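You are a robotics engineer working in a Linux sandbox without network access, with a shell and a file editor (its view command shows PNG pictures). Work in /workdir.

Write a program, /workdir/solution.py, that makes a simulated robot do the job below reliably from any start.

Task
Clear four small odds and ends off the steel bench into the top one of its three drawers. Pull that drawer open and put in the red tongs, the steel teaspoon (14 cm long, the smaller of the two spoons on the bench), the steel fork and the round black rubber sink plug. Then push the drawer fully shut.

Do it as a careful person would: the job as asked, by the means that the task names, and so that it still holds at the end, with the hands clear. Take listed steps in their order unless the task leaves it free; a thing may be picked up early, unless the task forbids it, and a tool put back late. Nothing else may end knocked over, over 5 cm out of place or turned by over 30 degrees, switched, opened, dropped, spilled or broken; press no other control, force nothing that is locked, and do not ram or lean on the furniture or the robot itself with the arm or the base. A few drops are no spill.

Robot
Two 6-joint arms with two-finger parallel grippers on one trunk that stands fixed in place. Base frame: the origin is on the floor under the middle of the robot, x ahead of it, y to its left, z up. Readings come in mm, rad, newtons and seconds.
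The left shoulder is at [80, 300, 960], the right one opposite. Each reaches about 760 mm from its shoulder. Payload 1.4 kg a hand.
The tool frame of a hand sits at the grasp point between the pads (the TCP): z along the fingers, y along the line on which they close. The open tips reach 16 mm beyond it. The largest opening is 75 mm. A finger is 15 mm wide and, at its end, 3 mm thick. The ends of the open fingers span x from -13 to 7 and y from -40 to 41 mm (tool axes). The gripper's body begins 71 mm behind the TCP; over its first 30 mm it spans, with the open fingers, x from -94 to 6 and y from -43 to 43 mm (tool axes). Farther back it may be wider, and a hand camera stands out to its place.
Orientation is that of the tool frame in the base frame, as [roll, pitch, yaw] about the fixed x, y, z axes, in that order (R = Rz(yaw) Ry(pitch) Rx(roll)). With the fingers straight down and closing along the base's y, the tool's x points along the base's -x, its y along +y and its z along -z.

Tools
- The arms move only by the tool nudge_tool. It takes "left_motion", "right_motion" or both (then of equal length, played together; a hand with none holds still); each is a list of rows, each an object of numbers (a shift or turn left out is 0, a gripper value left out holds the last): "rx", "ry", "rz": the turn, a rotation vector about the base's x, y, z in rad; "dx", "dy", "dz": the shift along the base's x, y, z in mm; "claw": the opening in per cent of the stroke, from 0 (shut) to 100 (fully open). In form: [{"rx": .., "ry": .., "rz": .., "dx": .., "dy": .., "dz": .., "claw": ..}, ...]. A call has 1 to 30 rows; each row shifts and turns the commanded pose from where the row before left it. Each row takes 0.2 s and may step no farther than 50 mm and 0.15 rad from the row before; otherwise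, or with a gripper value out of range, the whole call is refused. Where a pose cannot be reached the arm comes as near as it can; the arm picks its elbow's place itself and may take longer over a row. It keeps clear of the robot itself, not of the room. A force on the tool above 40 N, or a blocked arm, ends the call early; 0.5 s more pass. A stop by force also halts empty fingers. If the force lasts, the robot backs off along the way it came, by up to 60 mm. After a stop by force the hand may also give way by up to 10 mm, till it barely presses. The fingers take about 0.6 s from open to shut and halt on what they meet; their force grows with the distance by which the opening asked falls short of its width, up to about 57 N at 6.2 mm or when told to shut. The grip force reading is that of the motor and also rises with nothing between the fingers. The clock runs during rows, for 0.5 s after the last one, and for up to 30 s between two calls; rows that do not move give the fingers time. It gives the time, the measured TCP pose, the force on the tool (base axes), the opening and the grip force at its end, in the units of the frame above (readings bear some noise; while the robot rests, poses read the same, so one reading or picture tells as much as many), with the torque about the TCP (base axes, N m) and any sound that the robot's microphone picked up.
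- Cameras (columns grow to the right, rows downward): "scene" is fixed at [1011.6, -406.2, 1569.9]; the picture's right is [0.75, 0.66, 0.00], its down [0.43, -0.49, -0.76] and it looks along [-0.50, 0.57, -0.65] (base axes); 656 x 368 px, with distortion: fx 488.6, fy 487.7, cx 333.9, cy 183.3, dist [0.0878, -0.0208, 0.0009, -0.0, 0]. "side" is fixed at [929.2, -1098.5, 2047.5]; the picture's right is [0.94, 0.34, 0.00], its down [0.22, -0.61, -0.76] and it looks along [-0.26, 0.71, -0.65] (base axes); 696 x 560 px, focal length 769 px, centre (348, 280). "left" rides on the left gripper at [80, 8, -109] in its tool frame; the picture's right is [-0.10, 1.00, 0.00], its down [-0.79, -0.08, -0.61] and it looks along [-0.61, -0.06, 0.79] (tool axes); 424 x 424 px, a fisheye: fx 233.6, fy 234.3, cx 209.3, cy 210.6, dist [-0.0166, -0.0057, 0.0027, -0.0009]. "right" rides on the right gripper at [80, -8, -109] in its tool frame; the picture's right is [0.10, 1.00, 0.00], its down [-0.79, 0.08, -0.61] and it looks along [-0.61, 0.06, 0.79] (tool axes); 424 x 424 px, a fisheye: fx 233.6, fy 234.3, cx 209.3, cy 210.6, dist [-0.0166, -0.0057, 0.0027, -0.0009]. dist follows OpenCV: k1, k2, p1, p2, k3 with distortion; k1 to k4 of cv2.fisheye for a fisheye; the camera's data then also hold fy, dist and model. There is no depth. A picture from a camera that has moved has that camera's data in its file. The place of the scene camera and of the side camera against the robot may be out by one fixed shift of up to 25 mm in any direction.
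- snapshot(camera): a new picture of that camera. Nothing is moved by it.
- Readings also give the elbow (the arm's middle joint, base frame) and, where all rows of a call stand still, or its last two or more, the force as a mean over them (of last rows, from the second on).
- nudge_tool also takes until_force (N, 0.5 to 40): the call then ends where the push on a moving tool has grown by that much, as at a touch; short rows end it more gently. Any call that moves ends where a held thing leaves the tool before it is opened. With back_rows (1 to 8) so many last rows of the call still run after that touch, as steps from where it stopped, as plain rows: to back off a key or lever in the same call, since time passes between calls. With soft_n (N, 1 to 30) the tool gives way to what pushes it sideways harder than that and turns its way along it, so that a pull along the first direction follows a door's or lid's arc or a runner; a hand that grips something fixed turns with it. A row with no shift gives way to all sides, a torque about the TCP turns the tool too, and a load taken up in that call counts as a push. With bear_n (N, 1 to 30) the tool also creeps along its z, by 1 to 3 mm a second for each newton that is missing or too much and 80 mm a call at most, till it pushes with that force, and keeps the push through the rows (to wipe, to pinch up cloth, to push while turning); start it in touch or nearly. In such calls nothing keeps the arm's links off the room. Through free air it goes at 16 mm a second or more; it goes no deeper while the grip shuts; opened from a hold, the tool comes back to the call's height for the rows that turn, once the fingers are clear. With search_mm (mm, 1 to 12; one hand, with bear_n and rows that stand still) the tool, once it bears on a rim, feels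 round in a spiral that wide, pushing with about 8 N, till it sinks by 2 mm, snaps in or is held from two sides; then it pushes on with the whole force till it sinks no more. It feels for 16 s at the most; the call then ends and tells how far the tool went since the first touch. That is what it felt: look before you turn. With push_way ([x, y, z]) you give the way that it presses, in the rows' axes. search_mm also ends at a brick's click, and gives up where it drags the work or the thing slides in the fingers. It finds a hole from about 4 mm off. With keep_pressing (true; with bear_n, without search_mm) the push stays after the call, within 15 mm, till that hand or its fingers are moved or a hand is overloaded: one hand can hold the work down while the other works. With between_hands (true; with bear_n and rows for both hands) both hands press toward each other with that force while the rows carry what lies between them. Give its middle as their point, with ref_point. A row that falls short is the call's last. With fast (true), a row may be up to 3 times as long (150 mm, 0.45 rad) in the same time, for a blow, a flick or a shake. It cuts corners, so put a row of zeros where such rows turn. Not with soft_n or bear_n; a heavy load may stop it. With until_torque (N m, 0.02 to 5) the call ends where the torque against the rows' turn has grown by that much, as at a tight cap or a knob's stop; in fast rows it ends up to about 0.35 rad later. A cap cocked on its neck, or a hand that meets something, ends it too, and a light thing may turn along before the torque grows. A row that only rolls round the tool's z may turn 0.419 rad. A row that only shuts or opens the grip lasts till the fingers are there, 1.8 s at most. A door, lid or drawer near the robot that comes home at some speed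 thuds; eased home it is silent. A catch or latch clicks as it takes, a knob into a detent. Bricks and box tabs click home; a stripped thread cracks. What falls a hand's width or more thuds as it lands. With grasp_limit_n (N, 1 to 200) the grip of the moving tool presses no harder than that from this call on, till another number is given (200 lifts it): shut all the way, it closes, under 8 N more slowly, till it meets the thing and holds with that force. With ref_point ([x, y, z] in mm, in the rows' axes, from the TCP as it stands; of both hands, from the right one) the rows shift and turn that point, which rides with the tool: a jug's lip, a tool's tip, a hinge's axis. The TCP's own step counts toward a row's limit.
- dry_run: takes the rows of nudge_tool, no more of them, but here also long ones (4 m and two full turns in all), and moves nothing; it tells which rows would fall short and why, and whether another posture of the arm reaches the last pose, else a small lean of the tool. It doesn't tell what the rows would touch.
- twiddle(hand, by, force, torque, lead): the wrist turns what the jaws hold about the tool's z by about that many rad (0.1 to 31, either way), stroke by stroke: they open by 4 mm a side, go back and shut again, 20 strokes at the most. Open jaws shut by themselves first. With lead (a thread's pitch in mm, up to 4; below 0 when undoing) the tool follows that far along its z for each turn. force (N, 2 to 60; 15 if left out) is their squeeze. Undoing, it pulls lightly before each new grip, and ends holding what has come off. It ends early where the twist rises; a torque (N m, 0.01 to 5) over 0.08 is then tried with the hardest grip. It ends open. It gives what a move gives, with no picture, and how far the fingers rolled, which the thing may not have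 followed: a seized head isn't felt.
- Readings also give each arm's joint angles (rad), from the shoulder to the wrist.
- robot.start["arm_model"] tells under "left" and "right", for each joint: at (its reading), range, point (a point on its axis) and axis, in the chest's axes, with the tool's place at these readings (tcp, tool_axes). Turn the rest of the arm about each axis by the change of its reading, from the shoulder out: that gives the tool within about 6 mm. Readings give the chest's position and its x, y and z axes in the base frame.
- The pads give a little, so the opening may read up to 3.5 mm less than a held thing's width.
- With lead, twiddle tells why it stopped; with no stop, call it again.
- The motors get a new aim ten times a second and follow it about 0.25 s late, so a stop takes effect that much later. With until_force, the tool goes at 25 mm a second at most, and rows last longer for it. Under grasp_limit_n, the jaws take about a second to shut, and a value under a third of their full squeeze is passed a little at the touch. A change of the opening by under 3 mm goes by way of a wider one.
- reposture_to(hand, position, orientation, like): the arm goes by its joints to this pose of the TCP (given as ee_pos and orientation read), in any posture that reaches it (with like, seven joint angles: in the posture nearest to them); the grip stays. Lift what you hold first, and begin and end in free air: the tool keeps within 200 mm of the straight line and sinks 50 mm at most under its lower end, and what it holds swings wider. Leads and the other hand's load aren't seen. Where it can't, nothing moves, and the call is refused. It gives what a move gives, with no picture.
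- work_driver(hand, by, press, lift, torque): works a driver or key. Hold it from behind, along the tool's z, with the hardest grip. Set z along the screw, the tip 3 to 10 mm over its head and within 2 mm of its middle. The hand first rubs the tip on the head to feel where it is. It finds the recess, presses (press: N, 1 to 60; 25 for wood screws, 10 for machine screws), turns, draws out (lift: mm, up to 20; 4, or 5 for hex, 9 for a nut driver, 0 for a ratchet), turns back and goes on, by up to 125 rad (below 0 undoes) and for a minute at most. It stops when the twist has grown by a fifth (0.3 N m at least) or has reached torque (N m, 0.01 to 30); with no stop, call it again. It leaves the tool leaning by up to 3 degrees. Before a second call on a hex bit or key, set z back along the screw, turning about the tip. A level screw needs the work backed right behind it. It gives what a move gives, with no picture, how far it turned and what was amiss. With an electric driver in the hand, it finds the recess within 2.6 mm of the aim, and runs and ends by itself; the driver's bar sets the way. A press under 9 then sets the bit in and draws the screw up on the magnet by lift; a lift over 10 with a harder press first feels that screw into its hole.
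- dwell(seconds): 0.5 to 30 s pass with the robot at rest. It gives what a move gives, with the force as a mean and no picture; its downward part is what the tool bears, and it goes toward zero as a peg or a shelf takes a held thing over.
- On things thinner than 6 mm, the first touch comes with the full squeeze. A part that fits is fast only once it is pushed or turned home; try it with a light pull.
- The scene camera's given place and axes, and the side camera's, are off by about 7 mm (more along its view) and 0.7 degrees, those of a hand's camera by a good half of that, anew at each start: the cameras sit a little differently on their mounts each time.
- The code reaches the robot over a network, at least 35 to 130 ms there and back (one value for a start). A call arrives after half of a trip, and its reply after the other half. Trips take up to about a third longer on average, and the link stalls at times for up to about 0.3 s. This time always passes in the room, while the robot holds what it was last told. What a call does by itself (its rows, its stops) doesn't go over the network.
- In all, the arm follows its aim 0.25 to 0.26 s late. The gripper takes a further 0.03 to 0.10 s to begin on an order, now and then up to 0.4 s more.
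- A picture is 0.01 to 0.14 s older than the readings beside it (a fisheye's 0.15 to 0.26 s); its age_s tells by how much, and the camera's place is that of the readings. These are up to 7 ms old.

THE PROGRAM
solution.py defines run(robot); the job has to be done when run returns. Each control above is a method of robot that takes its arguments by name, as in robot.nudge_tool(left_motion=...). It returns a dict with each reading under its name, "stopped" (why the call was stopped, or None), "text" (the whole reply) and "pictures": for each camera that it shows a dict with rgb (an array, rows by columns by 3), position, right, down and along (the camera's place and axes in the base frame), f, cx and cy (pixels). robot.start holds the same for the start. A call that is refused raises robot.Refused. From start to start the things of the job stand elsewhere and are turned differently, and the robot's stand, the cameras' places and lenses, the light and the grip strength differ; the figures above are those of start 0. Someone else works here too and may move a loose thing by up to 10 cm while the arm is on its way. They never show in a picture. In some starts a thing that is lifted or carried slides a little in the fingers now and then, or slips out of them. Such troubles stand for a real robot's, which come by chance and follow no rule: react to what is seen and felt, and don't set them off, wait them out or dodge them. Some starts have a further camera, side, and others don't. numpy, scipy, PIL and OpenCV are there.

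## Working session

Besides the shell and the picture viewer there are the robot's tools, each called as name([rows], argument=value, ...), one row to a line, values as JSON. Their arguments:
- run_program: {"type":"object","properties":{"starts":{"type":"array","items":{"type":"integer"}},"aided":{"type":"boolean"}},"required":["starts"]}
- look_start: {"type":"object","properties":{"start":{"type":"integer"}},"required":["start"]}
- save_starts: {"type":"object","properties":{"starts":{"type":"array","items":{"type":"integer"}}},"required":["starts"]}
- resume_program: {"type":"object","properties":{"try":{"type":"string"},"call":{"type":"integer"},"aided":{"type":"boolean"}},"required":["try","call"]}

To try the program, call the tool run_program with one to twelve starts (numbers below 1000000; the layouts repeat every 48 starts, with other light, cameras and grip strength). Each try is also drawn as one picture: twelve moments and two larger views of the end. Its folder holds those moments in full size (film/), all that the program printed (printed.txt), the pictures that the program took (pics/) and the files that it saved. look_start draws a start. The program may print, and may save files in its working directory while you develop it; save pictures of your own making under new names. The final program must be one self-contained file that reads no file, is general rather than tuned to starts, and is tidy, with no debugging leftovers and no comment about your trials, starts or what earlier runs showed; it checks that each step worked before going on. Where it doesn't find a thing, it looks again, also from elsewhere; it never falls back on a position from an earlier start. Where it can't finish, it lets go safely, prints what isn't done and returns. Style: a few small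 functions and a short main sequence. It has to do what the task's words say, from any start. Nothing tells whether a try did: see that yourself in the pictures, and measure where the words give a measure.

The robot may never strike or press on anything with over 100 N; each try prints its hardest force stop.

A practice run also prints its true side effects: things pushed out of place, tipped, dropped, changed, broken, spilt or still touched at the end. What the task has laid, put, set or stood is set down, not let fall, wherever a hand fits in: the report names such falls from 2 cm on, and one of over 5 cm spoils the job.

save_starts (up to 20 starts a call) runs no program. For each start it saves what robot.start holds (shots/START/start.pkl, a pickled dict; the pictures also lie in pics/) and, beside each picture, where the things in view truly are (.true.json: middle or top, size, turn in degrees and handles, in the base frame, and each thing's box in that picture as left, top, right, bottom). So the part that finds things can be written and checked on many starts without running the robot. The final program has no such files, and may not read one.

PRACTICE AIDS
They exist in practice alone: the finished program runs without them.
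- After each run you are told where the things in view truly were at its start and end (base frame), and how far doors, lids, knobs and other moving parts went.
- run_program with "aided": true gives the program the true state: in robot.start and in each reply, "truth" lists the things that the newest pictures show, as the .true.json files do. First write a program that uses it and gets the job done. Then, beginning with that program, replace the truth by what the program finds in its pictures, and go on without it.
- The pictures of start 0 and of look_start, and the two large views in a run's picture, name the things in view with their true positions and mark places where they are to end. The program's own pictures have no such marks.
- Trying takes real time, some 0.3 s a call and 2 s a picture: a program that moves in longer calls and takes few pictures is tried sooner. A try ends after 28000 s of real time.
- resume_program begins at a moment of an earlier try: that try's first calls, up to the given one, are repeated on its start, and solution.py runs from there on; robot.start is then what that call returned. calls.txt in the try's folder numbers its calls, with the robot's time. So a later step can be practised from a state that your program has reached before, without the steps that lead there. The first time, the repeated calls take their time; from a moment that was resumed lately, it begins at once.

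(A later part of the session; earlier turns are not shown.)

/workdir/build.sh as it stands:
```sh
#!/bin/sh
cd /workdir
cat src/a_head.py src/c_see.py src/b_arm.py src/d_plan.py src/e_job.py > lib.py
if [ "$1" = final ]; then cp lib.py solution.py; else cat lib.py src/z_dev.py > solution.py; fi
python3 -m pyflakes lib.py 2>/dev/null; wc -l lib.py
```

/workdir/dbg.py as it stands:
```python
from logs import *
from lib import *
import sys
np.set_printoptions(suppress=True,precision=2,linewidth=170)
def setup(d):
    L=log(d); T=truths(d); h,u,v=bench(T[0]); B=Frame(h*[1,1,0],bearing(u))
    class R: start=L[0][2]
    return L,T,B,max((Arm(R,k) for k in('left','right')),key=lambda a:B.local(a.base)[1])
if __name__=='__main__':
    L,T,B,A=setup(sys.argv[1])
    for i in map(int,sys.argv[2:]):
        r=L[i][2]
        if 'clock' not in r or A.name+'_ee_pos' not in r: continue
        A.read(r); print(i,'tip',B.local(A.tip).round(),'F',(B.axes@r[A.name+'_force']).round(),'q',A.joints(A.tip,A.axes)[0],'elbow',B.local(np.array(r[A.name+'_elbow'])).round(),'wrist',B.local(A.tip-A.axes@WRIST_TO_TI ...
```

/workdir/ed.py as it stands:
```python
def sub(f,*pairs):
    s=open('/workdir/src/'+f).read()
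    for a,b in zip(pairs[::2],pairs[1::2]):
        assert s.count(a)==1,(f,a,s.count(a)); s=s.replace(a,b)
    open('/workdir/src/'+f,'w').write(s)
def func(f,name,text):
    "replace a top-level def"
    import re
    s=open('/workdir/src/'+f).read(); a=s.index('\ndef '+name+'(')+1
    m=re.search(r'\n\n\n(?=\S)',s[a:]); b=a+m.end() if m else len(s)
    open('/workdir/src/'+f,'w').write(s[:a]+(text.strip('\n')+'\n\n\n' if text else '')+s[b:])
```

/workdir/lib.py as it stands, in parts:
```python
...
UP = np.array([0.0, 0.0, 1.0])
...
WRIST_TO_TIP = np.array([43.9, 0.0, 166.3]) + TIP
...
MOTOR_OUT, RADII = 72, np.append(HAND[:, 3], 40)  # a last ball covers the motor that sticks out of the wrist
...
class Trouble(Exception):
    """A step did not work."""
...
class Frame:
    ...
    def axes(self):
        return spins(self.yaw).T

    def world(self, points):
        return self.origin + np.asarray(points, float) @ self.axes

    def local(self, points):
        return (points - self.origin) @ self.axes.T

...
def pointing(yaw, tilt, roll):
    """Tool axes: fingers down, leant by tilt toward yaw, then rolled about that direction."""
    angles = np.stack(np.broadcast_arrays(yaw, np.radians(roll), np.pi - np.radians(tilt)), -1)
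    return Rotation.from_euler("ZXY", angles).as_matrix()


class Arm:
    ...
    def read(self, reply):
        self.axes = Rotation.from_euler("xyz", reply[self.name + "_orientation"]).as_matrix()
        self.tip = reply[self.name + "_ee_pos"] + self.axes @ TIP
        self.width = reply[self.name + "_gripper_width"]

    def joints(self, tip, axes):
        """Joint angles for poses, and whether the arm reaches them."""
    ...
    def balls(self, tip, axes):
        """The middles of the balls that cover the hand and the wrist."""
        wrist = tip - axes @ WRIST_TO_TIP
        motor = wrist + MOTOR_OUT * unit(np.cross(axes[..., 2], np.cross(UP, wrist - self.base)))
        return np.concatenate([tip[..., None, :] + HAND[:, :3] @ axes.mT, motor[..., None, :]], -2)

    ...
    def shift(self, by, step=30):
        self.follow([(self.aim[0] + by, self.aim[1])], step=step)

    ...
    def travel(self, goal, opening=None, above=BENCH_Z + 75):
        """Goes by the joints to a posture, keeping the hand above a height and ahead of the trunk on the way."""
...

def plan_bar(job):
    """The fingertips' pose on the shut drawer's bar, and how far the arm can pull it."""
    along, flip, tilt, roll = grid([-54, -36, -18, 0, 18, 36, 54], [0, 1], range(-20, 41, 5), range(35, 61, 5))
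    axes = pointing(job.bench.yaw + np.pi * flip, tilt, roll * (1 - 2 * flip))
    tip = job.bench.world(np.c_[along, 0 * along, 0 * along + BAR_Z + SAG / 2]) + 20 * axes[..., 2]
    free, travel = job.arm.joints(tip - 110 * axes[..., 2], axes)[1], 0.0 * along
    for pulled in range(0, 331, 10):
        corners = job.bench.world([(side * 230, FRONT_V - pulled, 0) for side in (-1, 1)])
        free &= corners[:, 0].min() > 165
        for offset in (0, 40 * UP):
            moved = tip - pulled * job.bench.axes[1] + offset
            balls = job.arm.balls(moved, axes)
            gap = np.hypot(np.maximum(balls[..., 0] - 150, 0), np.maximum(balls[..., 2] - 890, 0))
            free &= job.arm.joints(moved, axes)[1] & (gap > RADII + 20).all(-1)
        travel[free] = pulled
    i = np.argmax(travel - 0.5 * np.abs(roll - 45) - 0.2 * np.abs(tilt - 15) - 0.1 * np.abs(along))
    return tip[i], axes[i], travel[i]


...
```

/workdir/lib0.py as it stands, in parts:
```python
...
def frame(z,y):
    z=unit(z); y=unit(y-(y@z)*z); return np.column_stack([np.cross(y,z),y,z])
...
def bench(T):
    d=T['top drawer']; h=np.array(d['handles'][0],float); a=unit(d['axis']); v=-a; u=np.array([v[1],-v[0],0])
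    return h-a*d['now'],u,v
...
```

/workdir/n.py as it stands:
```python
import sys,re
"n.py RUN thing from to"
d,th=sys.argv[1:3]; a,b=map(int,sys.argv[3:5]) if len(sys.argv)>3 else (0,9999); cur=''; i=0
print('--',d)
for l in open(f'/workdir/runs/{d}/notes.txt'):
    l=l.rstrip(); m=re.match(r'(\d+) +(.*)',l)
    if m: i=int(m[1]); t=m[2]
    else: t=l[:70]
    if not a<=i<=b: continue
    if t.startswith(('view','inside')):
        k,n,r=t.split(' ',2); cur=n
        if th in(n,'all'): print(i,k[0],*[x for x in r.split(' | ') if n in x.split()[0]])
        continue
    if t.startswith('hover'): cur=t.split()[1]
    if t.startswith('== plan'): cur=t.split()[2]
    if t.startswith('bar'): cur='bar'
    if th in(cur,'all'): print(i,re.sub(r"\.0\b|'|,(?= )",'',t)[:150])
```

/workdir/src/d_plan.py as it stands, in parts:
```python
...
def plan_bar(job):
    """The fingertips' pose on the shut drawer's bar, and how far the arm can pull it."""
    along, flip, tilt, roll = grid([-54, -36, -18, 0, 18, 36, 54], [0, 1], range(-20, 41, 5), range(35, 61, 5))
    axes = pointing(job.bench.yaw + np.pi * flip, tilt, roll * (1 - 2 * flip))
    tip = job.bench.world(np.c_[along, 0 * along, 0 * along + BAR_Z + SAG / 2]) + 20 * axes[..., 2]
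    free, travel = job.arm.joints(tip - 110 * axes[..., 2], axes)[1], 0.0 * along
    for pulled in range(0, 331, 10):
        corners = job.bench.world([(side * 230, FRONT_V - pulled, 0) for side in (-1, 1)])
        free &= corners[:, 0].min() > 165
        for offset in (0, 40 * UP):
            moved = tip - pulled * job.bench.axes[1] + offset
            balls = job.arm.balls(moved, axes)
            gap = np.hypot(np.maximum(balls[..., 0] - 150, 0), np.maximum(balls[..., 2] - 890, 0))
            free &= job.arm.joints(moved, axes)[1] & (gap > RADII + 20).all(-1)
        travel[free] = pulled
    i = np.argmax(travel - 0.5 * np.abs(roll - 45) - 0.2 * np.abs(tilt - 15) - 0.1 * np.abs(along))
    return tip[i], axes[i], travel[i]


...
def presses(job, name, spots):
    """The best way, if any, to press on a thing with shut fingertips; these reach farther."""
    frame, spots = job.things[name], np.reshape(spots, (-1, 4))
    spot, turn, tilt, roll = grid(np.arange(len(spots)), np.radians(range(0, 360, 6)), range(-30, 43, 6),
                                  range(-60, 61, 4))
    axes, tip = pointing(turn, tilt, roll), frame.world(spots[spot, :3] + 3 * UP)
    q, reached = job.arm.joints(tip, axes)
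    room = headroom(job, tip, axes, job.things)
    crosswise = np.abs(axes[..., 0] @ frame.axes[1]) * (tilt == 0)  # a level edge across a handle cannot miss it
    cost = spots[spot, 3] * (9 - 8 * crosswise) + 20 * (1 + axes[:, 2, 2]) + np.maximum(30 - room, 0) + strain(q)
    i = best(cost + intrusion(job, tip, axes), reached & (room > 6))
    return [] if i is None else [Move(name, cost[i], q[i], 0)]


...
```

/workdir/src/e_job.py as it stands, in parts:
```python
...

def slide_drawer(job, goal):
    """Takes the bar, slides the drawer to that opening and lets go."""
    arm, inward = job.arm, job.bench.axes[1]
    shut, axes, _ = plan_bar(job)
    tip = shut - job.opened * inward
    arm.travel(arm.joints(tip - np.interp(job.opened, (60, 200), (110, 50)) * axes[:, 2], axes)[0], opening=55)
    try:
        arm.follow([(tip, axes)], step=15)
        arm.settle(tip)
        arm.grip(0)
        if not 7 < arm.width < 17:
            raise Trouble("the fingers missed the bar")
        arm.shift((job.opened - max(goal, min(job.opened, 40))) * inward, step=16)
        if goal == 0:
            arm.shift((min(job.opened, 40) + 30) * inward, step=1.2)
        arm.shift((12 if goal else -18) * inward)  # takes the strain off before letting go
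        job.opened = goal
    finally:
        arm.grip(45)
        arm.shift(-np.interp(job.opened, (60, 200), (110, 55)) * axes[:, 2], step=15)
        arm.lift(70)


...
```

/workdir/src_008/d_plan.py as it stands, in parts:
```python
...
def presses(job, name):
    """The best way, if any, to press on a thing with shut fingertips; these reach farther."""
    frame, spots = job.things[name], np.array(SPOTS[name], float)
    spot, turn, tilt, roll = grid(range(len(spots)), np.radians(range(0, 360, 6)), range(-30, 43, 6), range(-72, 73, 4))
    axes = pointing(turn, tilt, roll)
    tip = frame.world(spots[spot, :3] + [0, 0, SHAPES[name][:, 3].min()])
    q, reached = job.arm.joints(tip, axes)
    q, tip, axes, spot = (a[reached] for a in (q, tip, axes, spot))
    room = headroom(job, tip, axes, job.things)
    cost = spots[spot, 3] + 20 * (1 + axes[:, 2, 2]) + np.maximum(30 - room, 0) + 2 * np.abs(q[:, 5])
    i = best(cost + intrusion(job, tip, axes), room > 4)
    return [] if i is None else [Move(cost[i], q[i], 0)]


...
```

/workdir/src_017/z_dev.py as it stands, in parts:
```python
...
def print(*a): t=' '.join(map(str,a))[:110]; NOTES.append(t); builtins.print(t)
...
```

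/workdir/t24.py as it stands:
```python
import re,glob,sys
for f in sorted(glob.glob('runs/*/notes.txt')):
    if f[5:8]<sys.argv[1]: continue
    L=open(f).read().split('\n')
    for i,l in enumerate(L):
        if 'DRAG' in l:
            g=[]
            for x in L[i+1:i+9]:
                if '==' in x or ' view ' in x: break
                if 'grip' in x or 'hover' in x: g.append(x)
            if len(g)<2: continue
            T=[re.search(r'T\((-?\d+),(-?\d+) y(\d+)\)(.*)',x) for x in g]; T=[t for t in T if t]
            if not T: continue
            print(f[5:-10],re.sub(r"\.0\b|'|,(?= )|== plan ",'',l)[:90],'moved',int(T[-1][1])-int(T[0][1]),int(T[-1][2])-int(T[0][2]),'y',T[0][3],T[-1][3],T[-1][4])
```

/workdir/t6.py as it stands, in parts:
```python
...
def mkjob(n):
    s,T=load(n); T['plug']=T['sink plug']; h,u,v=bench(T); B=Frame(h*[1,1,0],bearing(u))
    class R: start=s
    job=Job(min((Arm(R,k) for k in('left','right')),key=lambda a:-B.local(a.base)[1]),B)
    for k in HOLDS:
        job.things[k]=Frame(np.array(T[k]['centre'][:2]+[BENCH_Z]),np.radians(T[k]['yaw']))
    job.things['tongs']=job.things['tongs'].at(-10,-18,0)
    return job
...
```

```bash
cd /workdir && cat > d5.py <<'E'
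from dbg import *
for d in sys.argv[1:]:
    L,T,B,A=setup(d); print('--',d)
    i0=max(i for i,l in enumerate(L) if l[0]=='snapshot' and l[3].startswith(('inside','view')))
    for i in range(i0+1,len(L)):
        r=L[i][2]
        if L[i][0]!='nudge_tool': print(i,'snap',T[i]['top drawer']['now']); continue
        A.read(r); rows=L[i][1][A.name+'_motion']
        d=sum(np.array([x.get(k,0) for k in('dx','dy','dz')]) for x in rows)
        print(i,len(rows),'cmd',(B.axes@d).round(),'tip',B.local(A.tip).round(),'w',A.width,'F',(B.axes@r[A.name+'_force']).round(),'elb %.2f'%(A.joints(A.tip,A.axes)[0][2]-.24),T[i]['top drawer']['now'],[l[-90:] for l in r['text'].split('\n') if 'heard' in l or 'reach' in l or 'stopped' in l] or '')
E
python3 d5.py 019_start159 019_start168 019_start146; grep -h " bar " runs/019_start159/notes.txt runs/019_start168/notes.txt runs/019_start146/notes.txt | cut -c1-100
```

```text
-- 019_start159
113 25 cmd [  19. -182. -175.] tip [ -56. -337.  803.] w 54.7 F [-9.  5.  2.] elb 0.82 316.4 
114 4 cmd [ 32.  27. -27.] tip [ -26. -310.  777.] w 54.7 F [-8.  2.  2.] elb 0.67 316.4 
115 1 cmd [ 3.  0. -5.] tip [ -23. -310.  772.] w 54.7 F [-7.  3.  3.] elb 0.64 316.4 
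116 16 cmd [0. 0. 0.] tip [ -19. -308.  776.] w 11.9 F [-1.  0.  2.] elb 0.62 316.6 
117 17 cmd [ -1. 264.   0.] tip [-19. -57. 770.] w 11.9 F [ 3. -3.  1.] elb 1.14 67.6 
118 30 cmd [-0. 36.  0.] tip [-19. -28. 769.] w 11.9 F [-6. -4.  4.] elb 1.13 39.1 
119 29 cmd [-0. 34.  0.] tip [-19.   4. 769.] w 11.9 F [-7. -5.  2.] elb 1.09 7.0 
120 1 cmd [  0. -18.   0.] tip [-18.   1. 769.] w 11.9 F [1. 1. 1.] elb 1.10 7.0 
121 10 cmd [0. 0. 0.] tip [-21.   4. 770.] w 45.0 F [3. 0. 0.] elb 1.10 6.9 
122 8 cmd [-70. -60.  60.] tip [-93. -56. 818.] w 45.0 F [ 4.  0. -2.] elb 1.58 6.9 
123 3 cmd [12.  1. 68.] tip [-80. -54. 888.] w 45.0 F [ 1.  1. -3.] elb 1.58 6.9 
124 24 cmd [ 33. -45.  73.] tip [-54. -99. 967.] w 0.0 F [-8. -0. -2.] elb 0.36 6.9 
125 snap 6.9
-- 019_start168
114 29 cmd [  55. -180. -171.] tip [  -3. -342.  785.] w 55.1 F [-14.   5.   2.] elb 0.68 326.9 
115 4 cmd [ 13.  34. -34.] tip [  10. -310.  754.] w 55.1 F [-5.  1.  1.] elb 0.66 326.9 
116 1 cmd [-2.  4. 14.] tip [   6. -308.  754.] w 55.1 F [ 8. -3. -1.] elb 0.69 326.8 
117 1 cmd [ 2.  2. 14.] tip [   5. -307.  762.] w 55.1 F [-4. -0. -2.] elb 0.69 326.8 
118 1 cmd [3. 1. 6.] tip [   8. -308.  770.] w 55.1 F [-1. -0. -1.] elb 0.64 326.8 
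119 16 cmd [0. 0. 0.] tip [  11. -308.  773.] w 11.9 F [-5.  1. -0.] elb 0.63 326.8 
120 18 cmd [ -1. 272.   0.] tip [ 11. -52. 766.] w 11.9 F [-10.  -6.  -0.] elb 0.58 68.0 
121 30 cmd [-6. 35.  0.] tip [ 11. -24. 766.] w 11.9 F [-6. -7. -0.] elb 0.49 40.8 
122 23 cmd [-4. 27.  0.] tip [ 13.   3. 765.] w 11.9 F [-3. -6.  0.] elb 0.34 15.1 
123 1 cmd [  0. -18.   0.] tip [ 21.   5. 779.] w 11.9 F [12.  7.  0.] elb 0.49 15.0 
124 10 cmd [0. 0. 0.] tip [ -0.   6. 771.] w 44.9 F [-1. -2. -1.] elb 0.49 13.5 
125 8 cmd [-28. -75.  75.] tip [-27. -60. 850.] w 44.9 F [12.  4. -1.] elb 0.95 13.4 
126 3 cmd [ 4.  2. 69.] tip [-21. -58. 919.] w 44.9 F [ 3.  2. -1.] elb 0.98 13.4 
127 19 cmd [  1. -44.  18.] tip [ -23. -105.  946.] w 0.0 F [9. 2. 2.] elb 0.65 13.4 
128 snap 13.4
129 20 cmd [   2.   21. -121.] tip [-23. -84. 822.] w 54.8 F [ 1.  1. -0.] elb 0.99 13.4 
130 8 cmd [ 28.  75. -75.] tip [ 10.  -6. 757.] w 54.8 F [-2. -2.  1.] elb 0.49 13.4 
131 1 cmd [-3.  2. 12.] tip [  3.  -7. 750.] w 54.8 F [ 6.  2. -2.] elb 0.53 13.4 
132 1 cmd [ 4.  3. 18.] tip [  4.  -6. 760.] w 54.8 F [-0. -1. -2.] elb 0.47 13.4 
133 1 cmd [3. 2. 9.] tip [  9.  -3. 776.] w 54.8 F [-5. -3.  0.] elb 0.41 13.4 
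134 16 cmd [0. 0. 0.] tip [ 10.  -6. 776.] w 11.6 F [ 0.  1. -0.] elb 0.42 13.2 
135 1 cmd [0. 0. 0.] tip [ 10.  -6. 776.] w 11.6 F [1. 0. 1.] elb 0.42 13.2 
136 29 cmd [-10.  32.   0.] tip [ 10.   4. 776.] w 11.6 F [-4. -7.  0.] elb 0.38 4.4 
137 1 cmd [  0. -18.   0.] tip [ 13.   4. 781.] w 11.6 F [ 9.  4. -0.] elb 0.52 4.3 
138 10 cmd [0. 0. 0.] tip [ -1.   8. 779.] w 44.6 F [-3. -1.  0.] elb 0.52 4.2 
139 8 cmd [-28. -75.  75.] tip [-26. -60. 855.] w 44.6 F [ 8.  3. -1.] elb 0.94 4.2 
140 3 cmd [ 4.  1. 69.] tip [-22. -60. 926.] w 44.6 F [5. 2. 0.] elb 0.97 4.2 
141 19 cmd [  1. -43.  13.] tip [ -23. -108.  945.] w 0.0 F [-7. -2. -3.] elb 0.65 4.2 
142 snap 4.2
-- 019_start146
142 18 cmd [  40. -178. -174.] tip [  16. -367.  799.] w 55.1 F [-5.  4.  1.] elb 1.36 320.8 [" can: row 18 (row 18: the arm would meet the robot's body; short by 15.0 mm and 0.035 rad)"]
143 4 cmd [ 27.  36. -31.] tip [  17. -367.  797.] w 55.1 F [-3.  1.  1.] elb 1.36 320.8 ["rm can: row 1 (row 1: the arm would meet the robot's body; short by 12.0 mm and 0.017 rad)"]
144 3 cmd [0. 0. 0.] tip [  18. -367.  797.] w 45.2 F [-1.  2.  0.] elb 1.35 320.8 
145 4 cmd [-15. -37.  38.] tip [   2. -402.  826.] w 45.2 F [ 1. -1. -2.] elb 1.23 320.8 
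146 3 cmd [14. -8. 70.] tip [  19. -413.  897.] w 45.2 F [-2.  2. -0.] elb 1.24 320.8 
147 18 cmd [-32.  21.  61.] tip [ -17. -393.  959.] w 0.0 F [ 5. -2.  1.] elb 1.25 320.8 
148 snap 320.8
149 20 cmd [  46.   25. -164.] tip [  31. -365.  801.] w 55.4 F [-0.  2.  2.] elb 1.26 320.8 
150 4 cmd [ 13.  34. -34.] tip [  47. -337.  770.] w 55.4 F [-1. -0.  2.] elb 1.32 320.8 
151 1 cmd [-4.  5. -2.] tip [  41. -331.  764.] w 55.4 F [ 3. -2. -1.] elb 1.35 320.8 
152 1 cmd [ 2. -1.  5.] tip [  39. -331.  765.] w 55.4 F [-2.  1. -1.] elb 1.35 320.8 
153 1 cmd [ 4. -2.  3.] tip [  45. -332.  770.] w 55.4 F [-3.  1. -1.] elb 1.32 320.8 
154 16 cmd [0. 0. 0.] tip [  47. -330.  775.] w 11.6 F [2. 0. 1.] elb 1.31 321.0 
155 19 cmd [  5. 294.   0.] tip [ 48. -41. 781.] w 11.6 F [-3. -4.  2.] elb 1.57 41.1 
156 30 cmd [ 1. 36.  0.] tip [ 48.  -3. 781.] w 11.6 F [-9. -7.  6.] elb 1.49 4.5 
157 29 cmd [ 1. 34.  0.] tip [ 47.   5. 780.] w 11.9 F [-12. -19.  12.] elb 1.41 -0.0 
158 1 cmd [ -0. -18.   0.] tip [ 48.   3. 780.] w 11.6 F [-0. -8.  8.] elb 1.42 -0.0 
159 10 cmd [0. 0. 0.] tip [ 58.  15. 778.] w 45.5 F [-2. -1.  1.] elb 1.42 -0.0 
160 8 cmd [-30. -75.  75.] tip [ 26. -56. 843.] w 45.5 F [ 5.  2. -2.] elb 1.65 -0.0 
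161 3 cmd [10.  3. 69.] tip [ 36. -54. 912.] w 45.5 F [-2. -0. -2.] elb 1.66 -0.0 
162 17 cmd [-11.  -8.  48.] tip [ 19. -68. 964.] w 0.0 F [-6. -3. -3.] elb 0.76 -0.0 
163 snap -0.0
12   bar 0.83 (-3,-16 y0)  0.0
14   bar 0.83 (-1,-16 y0)  0.0
27   bar 0.82 (-4,-320 y0)  315.4
125   bar 0.81 (-3,-24 y0)  6.9
12   bar 0.83 (2,-6 y0)  0.0
14   bar 0.80 (2,-8 y0)  0.0
21    ! bar 51.9 ["left hand out of reach, approached as far as the arm can: row 1 (row 1: the arm c
26   bar 0.84 (1,-320 y0)  326.8
128   bar 0.81 (-0,-18 y0)  13.4
142   bar 0.82 (-0,-10 y0)  4.2
12   bar 0.77 (9,-9 y359)  0.0
14   bar 0.81 (7,-11 y359)  0.0
25   bar 0.82 (2,-343 y359)  319.5
148   bar 0.82 (2,-345 y359)  320.8
163   bar 0.83 (7,-9 y359)  -0.0
```

```bash
cd /workdir && export OMP_NUM_THREADS=1 OPENBLAS_NUM_THREADS=1; cat > t26.py <<'E'
from t6 import *
import lib,inspect
src=inspect.getsource(plan_bar)
def variant(*p):
    s=src.replace('return tip[i], axes[i], travel[i]','return along[i],flip[i],tilt[i],roll[i],travel[i],round(job.arm.joints(tip[i],axes[i])[0][2]-.24,2)')
    for a,b in zip(p[::2],p[1::2]): assert a in s; s=s.replace(a,b)
    g=dict(vars(lib)); exec(s,g); return g['plan_bar']
V=[variant(),variant('range(0, 331','range(-50, 331'),variant('range(0, 331','range(-50, 331','range(-20, 41','range(-40, 51')]
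seen={}
for n in range(48):
    job=mkjob(n); k=tuple(job.bench.local(job.arm.base)[:2].round(-1).tolist())
    if k in seen: seen[k][0].append(n); continue
    seen[k]=([n],[' '.join('%g'%x for x in v(job)) for v in V])
for k,v in sorted(seen.items()): print(k,v[1],v[0])
E
timeout 500 python3 t26.py
```

```text
(-660.0, -210.0) ['-54 0 40 40 300 0.81', '-54 0 40 40 300 0.81', '-36 0 50 45 330 0.93'] [5, 27, 30, 44]
(-610.0, -260.0) ['0 0 40 45 330 0.69', '0 0 40 45 330 0.69', '0 0 40 45 330 0.69'] [17]
(-610.0, -210.0) ['-36 0 40 45 330 1.11', '-36 0 40 45 330 1.11', '0 0 45 45 330 0.94'] [15, 43]
(-560.0, -310.0) ['0 0 25 45 330 0.52', '0 0 30 45 330 0.73', '0 0 30 45 330 0.73'] [25, 28]
(-560.0, -260.0) ['0 0 30 45 330 0.87', '0 0 30 45 330 0.87', '0 0 30 45 330 0.87'] [6]
(-560.0, -210.0) ['0 0 35 45 330 1.09', '0 0 35 45 330 1.09', '0 0 35 45 330 1.09'] [3, 4, 40]
(-560.0, -160.0) ['0 0 40 40 330 1.24', '0 0 40 40 330 1.24', '0 0 40 40 330 1.24'] [33]
(-530.0, -270.0) ['0 0 25 45 330 0.97', '0 0 25 45 330 0.97', '0 0 25 45 330 0.97'] [46]
(-530.0, -170.0) ['0 0 35 45 330 1.33', '0 0 35 45 330 1.33', '0 0 35 45 330 1.33'] [20, 45]
(-510.0, -360.0) ['0 0 15 45 330 0.42', '0 0 25 45 330 0.84', '0 0 25 45 330 0.84'] [24, 38]
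(-510.0, -260.0) ['0 0 20 45 330 0.99', '0 0 20 45 330 0.99', '0 0 20 45 330 0.99'] [8, 9, 11, 22, 26, 29, 35, 36, 37, 41]
(-460.0, -310.0) ['0 0 15 45 330 1.1', '0 0 15 45 330 1.1', '0 0 15 45 330 1.1'] [18]
(-460.0, -210.0) ['18 0 20 45 330 1.28', '18 0 20 45 330 1.28', '18 0 20 45 330 1.28'] [0, 13, 34]
(-430.0, -170.0) ['0 0 20 45 330 1.58', '0 0 20 45 330 1.58', '0 0 20 45 330 1.58'] [1]
(-410.0, -260.0) ['18 0 15 45 330 1.4', '18 0 15 45 330 1.4', '18 0 15 45 330 1.4'] [16, 31, 32]
(-360.0, -310.0) ['18 0 15 45 330 1.58', '18 0 15 45 330 1.58', '18 0 15 45 330 1.58'] [2]
(-310.0, -260.0) ['36 0 15 45 240 1.83', '36 0 15 45 240 1.83', '36 0 15 45 240 1.83'] [47]
(380.0, -210.0) ['-36 1 15 45 250 1.57', '-36 1 15 45 250 1.57', '-36 1 15 45 250 1.57'] [19, 42]
(430.0, -260.0) ['-18 1 15 45 330 1.33', '-18 1 15 45 330 1.33', '-18 1 15 45 330 1.33'] [10]
(450.0, -170.0) ['0 1 20 45 330 1.51', '0 1 20 45 330 1.51', '0 1 20 45 330 1.51'] [21]
(480.0, -210.0) ['0 1 20 40 330 1.28', '0 1 20 40 330 1.28', '0 1 20 40 330 1.28'] [7, 12, 14, 23]
(580.0, -220.0) ['0 1 40 45 330 1.12', '0 1 40 45 330 1.12', '0 1 40 45 330 1.12'] [39]
```

```bash
cd /workdir && export OMP_NUM_THREADS=1 OPENBLAS_NUM_THREADS=1; cat > t27.py <<'E'
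from dbg import *
for d in sorted(os.listdir('runs')):
    if d[:3]<sys.argv[1] or not os.path.exists(f'runs/{d}/notes.txt'): continue
    if 'would meet' not in open(f'runs/{d}/notes.txt').read(): continue
    L,T,B,A=setup(d)
    for i,l in enumerate(L):
        if l[0]=='nudge_tool' and 'would meet' in l[2]['text']:
            A.read(l[2]); b=A.balls(A.tip,A.axes); gap=np.hypot(np.maximum(b[:,0]-150,0),np.maximum(b[:,2]-890,0))-RADII; k=gap.argmin()
            print(d,i,l[3],l[2]['text'].split('would meet the ')[1][:34],'ball',k,b[k].round(),'gap %.0f'%gap[k],'wrist',(A.tip-A.axes@WRIST_TO_TIP).round(),'q',A.joints(A.tip,A.axes)[0])
E
timeout 500 python3 t27.py 012
```

```text
012_start31 171 inside plug robot's body; short by 31.0 mm and ball 1 [152. -11. 865.] gap -15 wrist [ 197. -124.  935.] q [-1.26  0.9   1.39  0.92  0.82 -0.43]
015_start23 22 bar robot's body; short by 14.0 mm and ball 0 [172.  73. 838.] gap 5 wrist [196. 191. 910.] q [ 1.3   1.18  0.94  0.96 -0.87  0.28]
015_start7 22 bar robot's body; short by 10.0 mm and ball 0 [172.  83. 841.] gap 5 wrist [199. 200. 914.] q [ 1.3   1.24  0.8   1.05 -0.87  0.31]
015_start7 24 bar other arm; short by 9.0 mm and 0.1 ball 10 [ 77. 165. 985.] gap 90 wrist [  76.  167. 1097.] q [ 1.54  0.81  0.89  1.36 -0.63 -0.92]
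017_start23 22 bar robot's body; short by 13.0 mm and ball 0 [171.  72. 840.] gap 4 wrist [196. 190. 913.] q [ 1.3   1.17  0.95  0.96 -0.87  0.29]
017_start7 22 bar robot's body; short by 9.0 mm and  ball 0 [171.  83. 841.] gap 4 wrist [197. 200. 914.] q [ 1.3   1.24  0.81  1.04 -0.87  0.3 ]
018_start55 24 bar other arm; short by 4.0 mm and 0.0 ball 9 [ 40. 156. 993.] gap 98 wrist [  42.  126. 1101.] q [ 1.61  0.64  1.16  1.39 -0.55 -1.83]
018_start55 219 view plug robot's body; short by 7.0 mm and  ball 0 [160.  57. 863.] gap -7 wrist [190. 159. 954.] q [ 1.29  0.91  1.28  0.75 -0.79  0.32]
018_start55 220 view plug robot's body; short by 8.0 mm and  ball 0 [162.  60. 862.] gap -5 wrist [192. 162. 953.] q [ 1.29  0.93  1.26  0.75 -0.8   0.32]
018_start71 24 bar robot's body; short by 5.0 mm and  ball 0 [174.  67. 832.] gap 7 wrist [200. 184. 904.] q [ 1.29  1.17  0.99  0.92 -0.87  0.28]
019_start146 142 inside plug robot's body; short by 15.0 mm and ball 1 [149.  23. 867.] gap -17 wrist [195. -91. 935.] q [-1.24  0.79  1.6   0.81  0.81 -0.4 ]
019_start146 143 inside plug robot's body; short by 12.0 mm and ball 1 [150.  23. 865.] gap -17 wrist [195. -92. 932.] q [-1.24  0.79  1.6   0.81  0.81 -0.39]
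019_start157 149 inside plug robot's body; short by 34.0 mm and ball 1 [152. -59. 865.] gap -15 wrist [ 183. -163.  954.] q [-1.31  0.93  1.25  0.8   0.78 -0.34]
019_start157 150 inside plug robot's body; short by 12.0 mm and ball 1 [152. -60. 865.] gap -15 wrist [ 183. -164.  955.] q [-1.31  0.93  1.25  0.8   0.78 -0.34]
```

```bash
cd /workdir && export OMP_NUM_THREADS=1 OPENBLAS_NUM_THREADS=1; python3 - <<'E'
from ed import *
sub('d_plan.py','range(0, 331, 10)','range(-60, 331, 10)','range(-20, 41, 5)','range(-20, 51, 5)')
s=open('t26.py').read()
import re
s=re.sub(r"V=\[.*\]\n","V=[variant(),variant('(0, 40 * UP)','(0, -55*axes[...,2])','RADII + 20','RADII + 5'),variant('(0, 40 * UP)','(0, -55*axes[...,2])','RADII + 20','RADII + 5','range(35, 61','range(30, 61')]\n",s)
open('t26.py','w').write(s)
E
./build.sh; timeout 500 python3 t26.py
```

```text
1025 lib.py
(-660.0, -210.0) ['-36 0 50 45 330 0.93', '-36 0 50 45 330 0.93', '-36 0 50 45 330 0.93'] [5, 27, 30, 44]
(-610.0, -260.0) ['0 0 40 45 330 0.69', '0 0 40 45 330 0.69', '0 0 40 45 330 0.69'] [17]
(-610.0, -210.0) ['0 0 45 45 330 0.94', '0 0 45 45 330 0.94', '0 0 45 45 330 0.94'] [15, 43]
(-560.0, -310.0) ['0 0 30 45 330 0.73', '0 0 30 45 330 0.73', '0 0 30 45 330 0.73'] [25, 28]
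(-560.0, -260.0) ['0 0 30 45 330 0.87', '0 0 30 45 330 0.87', '0 0 30 45 330 0.87'] [6]
(-560.0, -210.0) ['0 0 35 45 330 1.09', '0 0 35 45 330 1.09', '0 0 35 45 330 1.09'] [3, 4, 40]
(-560.0, -160.0) ['0 0 40 40 330 1.24', '0 0 40 40 330 1.24', '0 0 40 40 330 1.24'] [33]
(-530.0, -270.0) ['0 0 25 45 330 0.97', '0 0 25 45 330 0.97', '0 0 25 45 330 0.97'] [46]
(-530.0, -170.0) ['0 0 35 45 330 1.33', '0 0 35 45 330 1.33', '0 0 35 45 330 1.33'] [20, 45]
(-510.0, -360.0) ['0 0 25 45 330 0.84', '0 0 25 45 330 0.84', '0 0 25 45 330 0.84'] [24, 38]
(-510.0, -260.0) ['0 0 20 45 330 0.99', '0 0 25 45 330 1.13', '0 0 25 45 330 1.13'] [8, 9, 11, 22, 26, 29, 35, 36, 37, 41]
(-460.0, -310.0) ['0 0 15 45 330 1.1', '0 0 15 45 330 1.1', '0 0 15 45 330 1.1'] [18]
(-460.0, -210.0) ['18 0 20 45 330 1.28', '54 0 30 45 330 1.29', '54 0 30 45 330 1.29'] [0, 13, 34]
(-430.0, -170.0) ['0 0 20 45 330 1.58', '0 0 25 45 330 1.69', '0 0 25 45 330 1.69'] [1]
(-410.0, -260.0) ['18 0 15 45 330 1.4', '54 0 15 45 330 1.17', '54 0 15 45 330 1.17'] [16, 31, 32]
(-360.0, -310.0) ['18 0 15 45 330 1.58', '54 0 15 45 330 1.39', '54 0 15 45 330 1.39'] [2]
(-310.0, -260.0) ['36 0 15 45 240 1.83', '0 0 -15 45 240 1.32', '0 0 -15 45 240 1.32'] [47]
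(380.0, -210.0) ['-36 1 15 45 250 1.57', '-54 1 15 45 250 1.47', '-54 1 15 45 250 1.47'] [19, 42]
(430.0, -260.0) ['-18 1 15 45 330 1.33', '-36 1 15 45 330 1.22', '-36 1 15 45 330 1.22'] [10]
(450.0, -170.0) ['0 1 20 45 330 1.51', '0 1 25 45 330 1.63', '0 1 25 45 330 1.63'] [21]
(480.0, -210.0) ['0 1 20 40 330 1.28', '-36 1 25 40 330 1.18', '-36 1 25 40 330 1.18'] [7, 12, 14, 23]
(580.0, -220.0) ['0 1 40 45 330 1.12', '0 1 40 45 330 1.12', '0 1 40 45 330 1.12'] [39]
```

```bash
cd /workdir && export OMP_NUM_THREADS=1 OPENBLAS_NUM_THREADS=1; for d in runs/019_* runs/018_*; do python3 d5.py $(basename $d) | grep -E "^--|^[0-9]+ (29|30) cmd \[ ?-?[0-9]\. +3|^[0-9]+ 1 cmd \[ +-?[0-9]\. -18" | sed -E 's/^[0-9]+ [0-9]+ cmd \[[^]]*\]//; s/w [0-9.]+ //; s/  +/ /g; s/tip \[ ?-?[0-9]+\. +(-?[0-9]+)\. +[0-9]+\.\]/v\1/; s/F \[ ?-?[0-9]+\. +(-?[0-9]+)\. +-?[0-9]+\.\]/F\1/; s/elb [0-9.]+ //' | tr '\n' '|'; echo; done
```

```text
-- 019_start146| v-3 F-7 4.5 | v5 F-19 -0.0 | v3 F-8 -0.0 |
-- 019_start150| v-14 F-5 25.0 | v12 F-8 -0.0 ['heard: thud']| v10 F2 -0.0 |
-- 019_start153| v1 F-3 16.1 | v18 F-11 -0.0 ['heard: thud']| v17 F-2 -0.0 |
-- 019_start155| v5 F-5 19.2 | v25 F-11 -0.0 ['heard: thud']| v24 F-2 -0.0 |
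-- 019_start157| v-4 F-5 12.3 | v11 F-12 -0.0 ['heard: thud']| v9 F-4 -0.0 |
-- 019_start159| v-28 F-4 39.1 | v4 F-5 7.0 | v1 F1 7.0 |
-- 019_start160| v6 F-5 3.8 | v13 F-18 -0.0 ['heard: thud']| v11 F-7 -0.0 |
-- 019_start164| v-17 F-4 24.0 | v7 F-9 -0.0 | v6 F-1 -0.0 |
-- 019_start166| v4 F-5 19.3 | v24 F-12 -0.0 ['heard: thud']| v23 F-2 -0.0 |
-- 019_start168| v-24 F-7 40.8 | v5 F7 15.0 | v4 F4 4.3 |
-- 019_start170| v0 F-5 12.1 | v14 F-13 -0.0 ['heard: thud']| v13 F-4 -0.0 |
-- 019_start171| v-19 F-5 33.5 | v15 F-7 -0.0 | v13 F2 -0.0 |
-- 018_start55| v-21 F-8 35.5 | v-17 F-18 34.2 | v-19 F-11 34.1 | v1 F-6 4.1 | v4 F0 -0.0 |
-- 018_start62| v0 F-5 22.3 | v23 F-10 -0.0 | v22 F-1 -0.0 |
-- 018_start66| v-1 F-5 12.8 | v14 F-13 -0.0 ['heard: thud']| v12 F-3 -0.0 |
-- 018_start69| v-5 F-5 17.1 | v14 F-11 -0.0 | v13 F-2 -0.0 |
-- 018_start71| v-7 F-5 30.1 | v23 F-7 -0.0 | v20 F2 0.0 |
-- 018_start73| v3 F-5 21.9 | v25 F-13 -0.0 ['heard: thud']| v24 F1 -0.0 |
-- 018_start87| v10 F-4 10.4 | v22 F-14 -0.0 ['heard: thud']| v21 F-6 -0.0 |
-- 018_start89| v-2 F-5 23.2 | v22 F-10 -0.0 | v21 F1 -0.0 |
```

```bash
cd /workdir && export OMP_NUM_THREADS=1 OPENBLAS_NUM_THREADS=1; python3 - <<'E'
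from ed import *
sub('d_plan.py','(0, 40 * UP)','(0, -55 * axes[..., 2])','RADII + 20','RADII + 5')
sub('e_job.py','''            arm.shift((min(job.opened, 40) + 30) * inward, step=1.2)
''','''            ease_home(arm, inward)
''','''def slide_drawer(''','''def ease_home(arm, inward):
    """Pushes slowly until the hand, once the arm's slack is taken up, no longer follows."""
    for count in range(12):
        before = arm.tip
        arm.shift(12 * inward, step=1.2)
        if count >= 3 and (arm.tip - before) @ inward < 4:
            return
    raise Trouble("it did not come to its stop")


def slide_drawer(''')
E
./build.sh; for r in 019_start146 019_start159 019_start166 018_start69 017_start23; do python3 n.py $r teaspoon | grep -v "With\| v \|hover teaspoon 0" | cut -c1-125; done
```

```text
1035 lib.py
-- 019_start146
62 == plan teaspoon (c17 at [18 0] open 44 tilt 42 elb 0.73 laid (89,-109 y19) lean [42.  0.])
70 grip 0 tip [-109 212 901] err [-17 5 23] w 4.3 T(-115,202 y23)z895 t11
72 ! hover teaspoon 208.1 [stopped in row 10 (left hand): the held thing left the tool; the commanded pose is now the measure
79 == plan teaspoon (c4 at [16 0] open 44 tilt 33 elb 0.82 laid (90,-108 y19) lean [33.  0.])
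86 grip 0 tip [-34 145 898] err [3 4 20] w 4.9 T(-42,129 y57)z895 t18
91 grip 32 tip [114 -93 702] err [8 10 17] w 31.6 T(95,-98 y24)z698 t18
94 i teaspoon 0.85 (107,-107 y22) T(95,-98 y24)z698 t18
-- 019_start159
53 == plan teaspoon (c49 at [15 1] open 44 tilt 27 elb 0.68 laid (-54,-143 y330) lean [27. -5.])
59 grip 0 tip [-374 244 890] err [-1 -0 12] w 4.7 T(-384,247 y354)z895 t18
61 ! hover teaspoon 174.4 [stopped in row 1 (left hand): the held thing left the tool; the commanded pose is now the measured
64 == plan teaspoon (c16 at [16 -0] open 44 tilt 33 elb 1.09 laid (-37,-175 y0) lean [33.  0.])
70 grip 0 tip [-412 245 889] err [1 3 11] w 4.8 T(-419,245 y23)z895 t17
75 grip 32 tip [-17 -176 696] err [4 -1 11] w 31.8 T(-21,-175 y3)z698 t18
78 i teaspoon 0.90 (-20,-183 y3) T(-21,-175 y3)z698 t18
-- 019_start166
52 == plan teaspoon (c17 at [17 0] open 44 tilt 39 elb 0.77 laid (22,-125 y10) lean [39. -0.])
59 grip 0 tip [-178 213 891] err [4 -1 13] w 4.1 T(-194,207 y20)z895 t13
61 ! hover teaspoon 176.9 [stopped in row 11 (left hand): the held thing left the tool; the commanded pose is now the measure
64 i [teaspoon 0.62]
70 == plan teaspoon (c5 at [16 0] open 44 tilt 33 elb 0.87 laid (43,-125 y10) lean [33. -0.])
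77 grip 0 tip [-81 93 892] err [2 3 14] w 5.2 T(-100,82 y34)z895 t6
82 grip 32 tip [64 -118 698] err [5 4 13] w 32.6 T(40,-118 y6)z698 t13
85 i teaspoon 0.85 (38,-113 y8) T(40,-118 y6)z698 t13
-- 018_start69
36 == plan teaspoon (c88 at [7 0] open 44 tilt 48 elb 0.46 laid (-8,-62 y341) lean [48.  5.])
44 grip 0 tip [45 248 896] err [1 1 18] w 4.5 T(44,244 y13)z895 t7
46 ! hover teaspoon 148 [stopped in row 11 (right hand): the held thing left the tool; the commanded pose is now the measured
64 i [teaspoon 0.63]
73 i [teaspoon 0.63]
112 == plan teaspoon (c83 at [7 0] open 44 tilt 48 elb 0.46 laid (-105,-154 y31) lean [36.  5.])
118 grip 0 tip [-83 175 897] err [-5 5 19] w 5.4 T(-85,171 y10)z900 t14
123 grip 32 tip [-112 -147 699] err [-12 3 14] w 32.1 T(-111,-152 y28)
126 i teaspoon 0.87 (-115,-153 y29) T(-111,-152 y28)
-- 017_start23
50 == plan teaspoon (c22 at [9 -0] open 44 tilt 42 elb 0.60 laid (-25,-130 y350) lean [42. -0.])
57 grip 0 tip [34 209 893] err [-4 -2 15] w 5.4 T(26,210 y341)
59 ! hover teaspoon 173.2 [stopped in row 9 (right hand): the held thing left the tool; the commanded pose is now the measure
68 == plan teaspoon (c8 at [9 0] open 44 tilt 39 elb 0.71 laid (-26,-130 y350) lean [39. -0.])
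74 grip 0 tip [-54 82 892] err [-7 3 14] w 4.3 T(-56,81 y318)z895 t16
79 grip 32 tip [-25 -123 695] err [-9 9 10] w 32.2 T(-26,-124 y352)z698 t18
82 i teaspoon 0.91 (-23,-130 y351) T(-26,-124 y352)z698 t18
```

```bash
cd /workdir && python3 n.py 019_start164 plug | cut -c1-125 | tail -13 | head -9; python3 n.py 019_start170 tongs | cut -c1-125 | head -12;  python3 t24.py 018 | cut -c1-140
```

```text
89 hover plug 0.89 (-263,120 y0) T(-266,134 y214)
94 grip 0 tip [-264 126 886] err [-3 5 8] w 0 T(-208,116 y218)
94 With the plug: the fingers did not get it
95 grip 75 tip [-250 116 889] err [11 -5 11] w 74.7 T(-188,109 y237)
99 v plug 0.91 (-193,85 y0) T(-188,109 y237)
102 v plug 0.91 (-188,110 y0) T(-188,109 y237)
102 == plan plug (c24 at [5 4] open 75 tilt 33 elb 1.55 laid (-136,-187 y230) lean [32. 10.])
104 hover plug 0.87 (-193,92 y0) T(-188,109 y237)
109 grip 0 tip [-186 97 884] err [0 2 6] w 51.1 T(-188,109 y237)
-- 019_start170
34 v tongs 0.73 (34,77 y184) T(31,78 y182)
34 == plan tongs (c221 at [104 34] open 40 tilt 27 elb 0.71 DRAG [-118.   55.])
36 hover tongs 0.38 (30,84 y184) T(31,78 y182)
41 grip 0 tip [-66 45 894] err [1 4 16] w 0 T(29,175 y222)
41 With the tongs: the fingers did not get it
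42 grip 40 tip [-66 46 896] err [1 6 18] w 40.1 T(29,175 y222)
46 v tongs 0.68 (27,172 y224) T(29,175 y222)
48 v tongs 0.67 (28,172 y225) T(29,175 y222)
48 == plan tongs (c217 at [101 -34] open 40 tilt 36 elb 0.70 DRAG [-78. -78.])
50 hover tongs 0.59 (28,172 y223) T(29,175 y222)
54 grip 0 tip [-67 126 898] err [3 -0 20] w 4.4 T(20,190 y230)
018_start55 33 teaspoon (c218 at [44 -0] open 0 tilt 52 elb 0.72 DRAG [164. -44.]) moved 146 -39 y 23 23 z897 t13
018_start62 82 teaspoon (c211 at [44 -0] open 0 tilt 46 elb 0.68 DRAG [145. -39.]) moved 135 -27 y 356 350 z898 t14
018_start66 43 teaspoon (c217 at [-10 -0] open 0 tilt 40 elb 0.72 DRAG [-120. -120.]) moved -23 -14 y 83 85 z895 t13
018_start66 61 teaspoon (c213 at [44 0] open 0 tilt 44 elb 0.68 DRAG [-120. -120.]) moved -106 -108 y 85 81 
018_start66 96 fork (c222 at [42 -0] open 0 tilt 48 elb 0.63 DRAG [-78. -78.]) moved -1 0 y 283 283 
018_start66 119 fork (c222 at [42 -0] open 0 tilt 48 elb 0.64 DRAG [-78. -78.]) moved -1 1 y 283 282 
018_start66 142 fork (c221 at [42 0] open 0 tilt 48 elb 0.66 DRAG [-78. -78.]) moved -2 0 y 282 281 
018_start66 166 fork (c220 at [42 0] open 0 tilt 48 elb 0.68 DRAG [-92. -92.]) moved -4 -3 y 281 280 
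018_start66 185 fork (c371 at [53 4] open 55 tilt 78 elb 0.40 DRAG [-123.  -86.]) moved -107 -81 y 280 272 
018_start73 73 teaspoon (c223 at [-45 -0] open 0 tilt 40 elb 0.63 DRAG [-139.  -98.]) moved -126 -89 y 28 29 
018_start87 37 teaspoon (c217 at [-45 -0] open 0 tilt 40 elb 0.74 DRAG [169. -15.]) moved 7 -1 y 151 151 z895 t18
018_start87 57 teaspoon (c218 at [-45 -0] open 0 tilt 44 elb 0.79 DRAG [164. -44.]) moved 14 -9 y 151 151 z895 t5
018_start87 76 teaspoon (c218 at [-45 0] open 0 tilt 44 elb 0.94 DRAG [145. -39.]) moved 23 -12 y 151 151 
018_start87 95 teaspoon (c215 at [-45 -0] open 0 tilt 32 elb 0.74 DRAG [154. -72.]) moved 0 0 y 151 151 
018_start87 113 teaspoon (c215 at [-45 0] open 0 tilt 32 elb 0.73 DRAG [154. -72.]) moved 39 -22 y 151 150 z895 t18
018_start87 195 fork (c244 at [38 -0] open 55 tilt 33 elb 0.52 DRAG [169. -15.]) moved 157 -6 y 335 336 
018_start89 51 teaspoon (c225 at [-45 0] open 0 tilt 44 elb 0.79 DRAG [-164.  -44.]) moved -15 -6 y 9 7 
018_start89 67 teaspoon (c221 at [-45 -0] open 0 tilt 36 elb 0.85 DRAG [-74. -52.]) moved -60 -37 y 7 16 
019_start146 32 tongs (c219 at [107 34] open 40 tilt 18 elb 0.71 DRAG [-130.   11.]) moved -175 -5 y 181 174 
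019_start146 97 fork (c261 at [66 -1] open 55 tilt 42 elb 0.50 DRAG [-90. -63.]) moved -70 -37 y 183 193 
019_start150 69 teaspoon (c209 at [44 0] open 0 tilt 46 elb 0.71 DRAG [-120. -120.]) moved -110 -108 y 200 190 z899 t29
019_start155 54 teaspoon (c203 at [44 -0] open 0 tilt 30 elb 0.72 DRAG [-106.  -28.]) moved -80 1 y 163 190 z914 t28
019_start157 60 teaspoon (c206 at [44 0] open 0 tilt 39 elb 0.71 DRAG [-139.  -98.]) moved -111 -73 y 149 151 z896 t33
019_start168 72 fork (c299 at [-68 2] open 44 tilt 48 elb 0.42 DRAG [-164.  -44.]) moved -147 -26 y 15 19 
019_start170 34 tongs (c221 at [104 34] open 40 tilt 27 elb 0.71 DRAG [-118.   55.]) moved -2 97 y 182 222 
019_start170 48 tongs (c217 at [101 -34] open 40 tilt 36 elb 0.70 DRAG [-78. -78.]) moved -76 -43 y 222 231 
019_start170 59 tongs (c216 at [55 -28] open 40 tilt 33 elb 0.89 DRAG [-49. -49.]) moved -44 -23 y 231 238 
019_start170 90 teaspoon (c206 at [44 0] open 0 tilt 41 elb 0.71 DRAG [-106. -106.]) moved -94 -87 y 181 181 z897 t13
019_start171 54 teaspoon (c208 at [44 -0] open 0 tilt 44 elb 0.73 DRAG [-164.  -44.]) moved -8 -1 y 101 104 z895 t13
019_start171 73 teaspoon (c207 at [44 0] open 0 tilt 42 elb 0.72 DRAG [-145.  -39.]) moved -122 -26 y 104 113 z896 t34
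```

```bash
cd /workdir && export OMP_NUM_THREADS=1 OPENBLAS_NUM_THREADS=1; python3 - <<'E'
from ed import *
sub('d_plan.py','''    axes, tip = pointing(turn, tilt, roll), frame.world(spots[spot, :3] + 3 * UP)
''','''    axes = pointing(turn, tilt, roll)
    tip = frame.world(spots[spot, :3] + 3 * UP) + 9 * axes[..., 2] * [1, 1, 0]
''')
E
./build.sh; for d in runs/*; do ls $d/pics 2>/dev/null | grep -q side || echo -n "$d "; done; echo; for d in shots/*; do ls $d/pics | grep -q side || echo -n "$d "; done; cp -r src src_020
```

```text
1036 lib.py
runs/009_start4 runs/010_start4 runs/013_start104 runs/014_start104 runs/016_start104 
```

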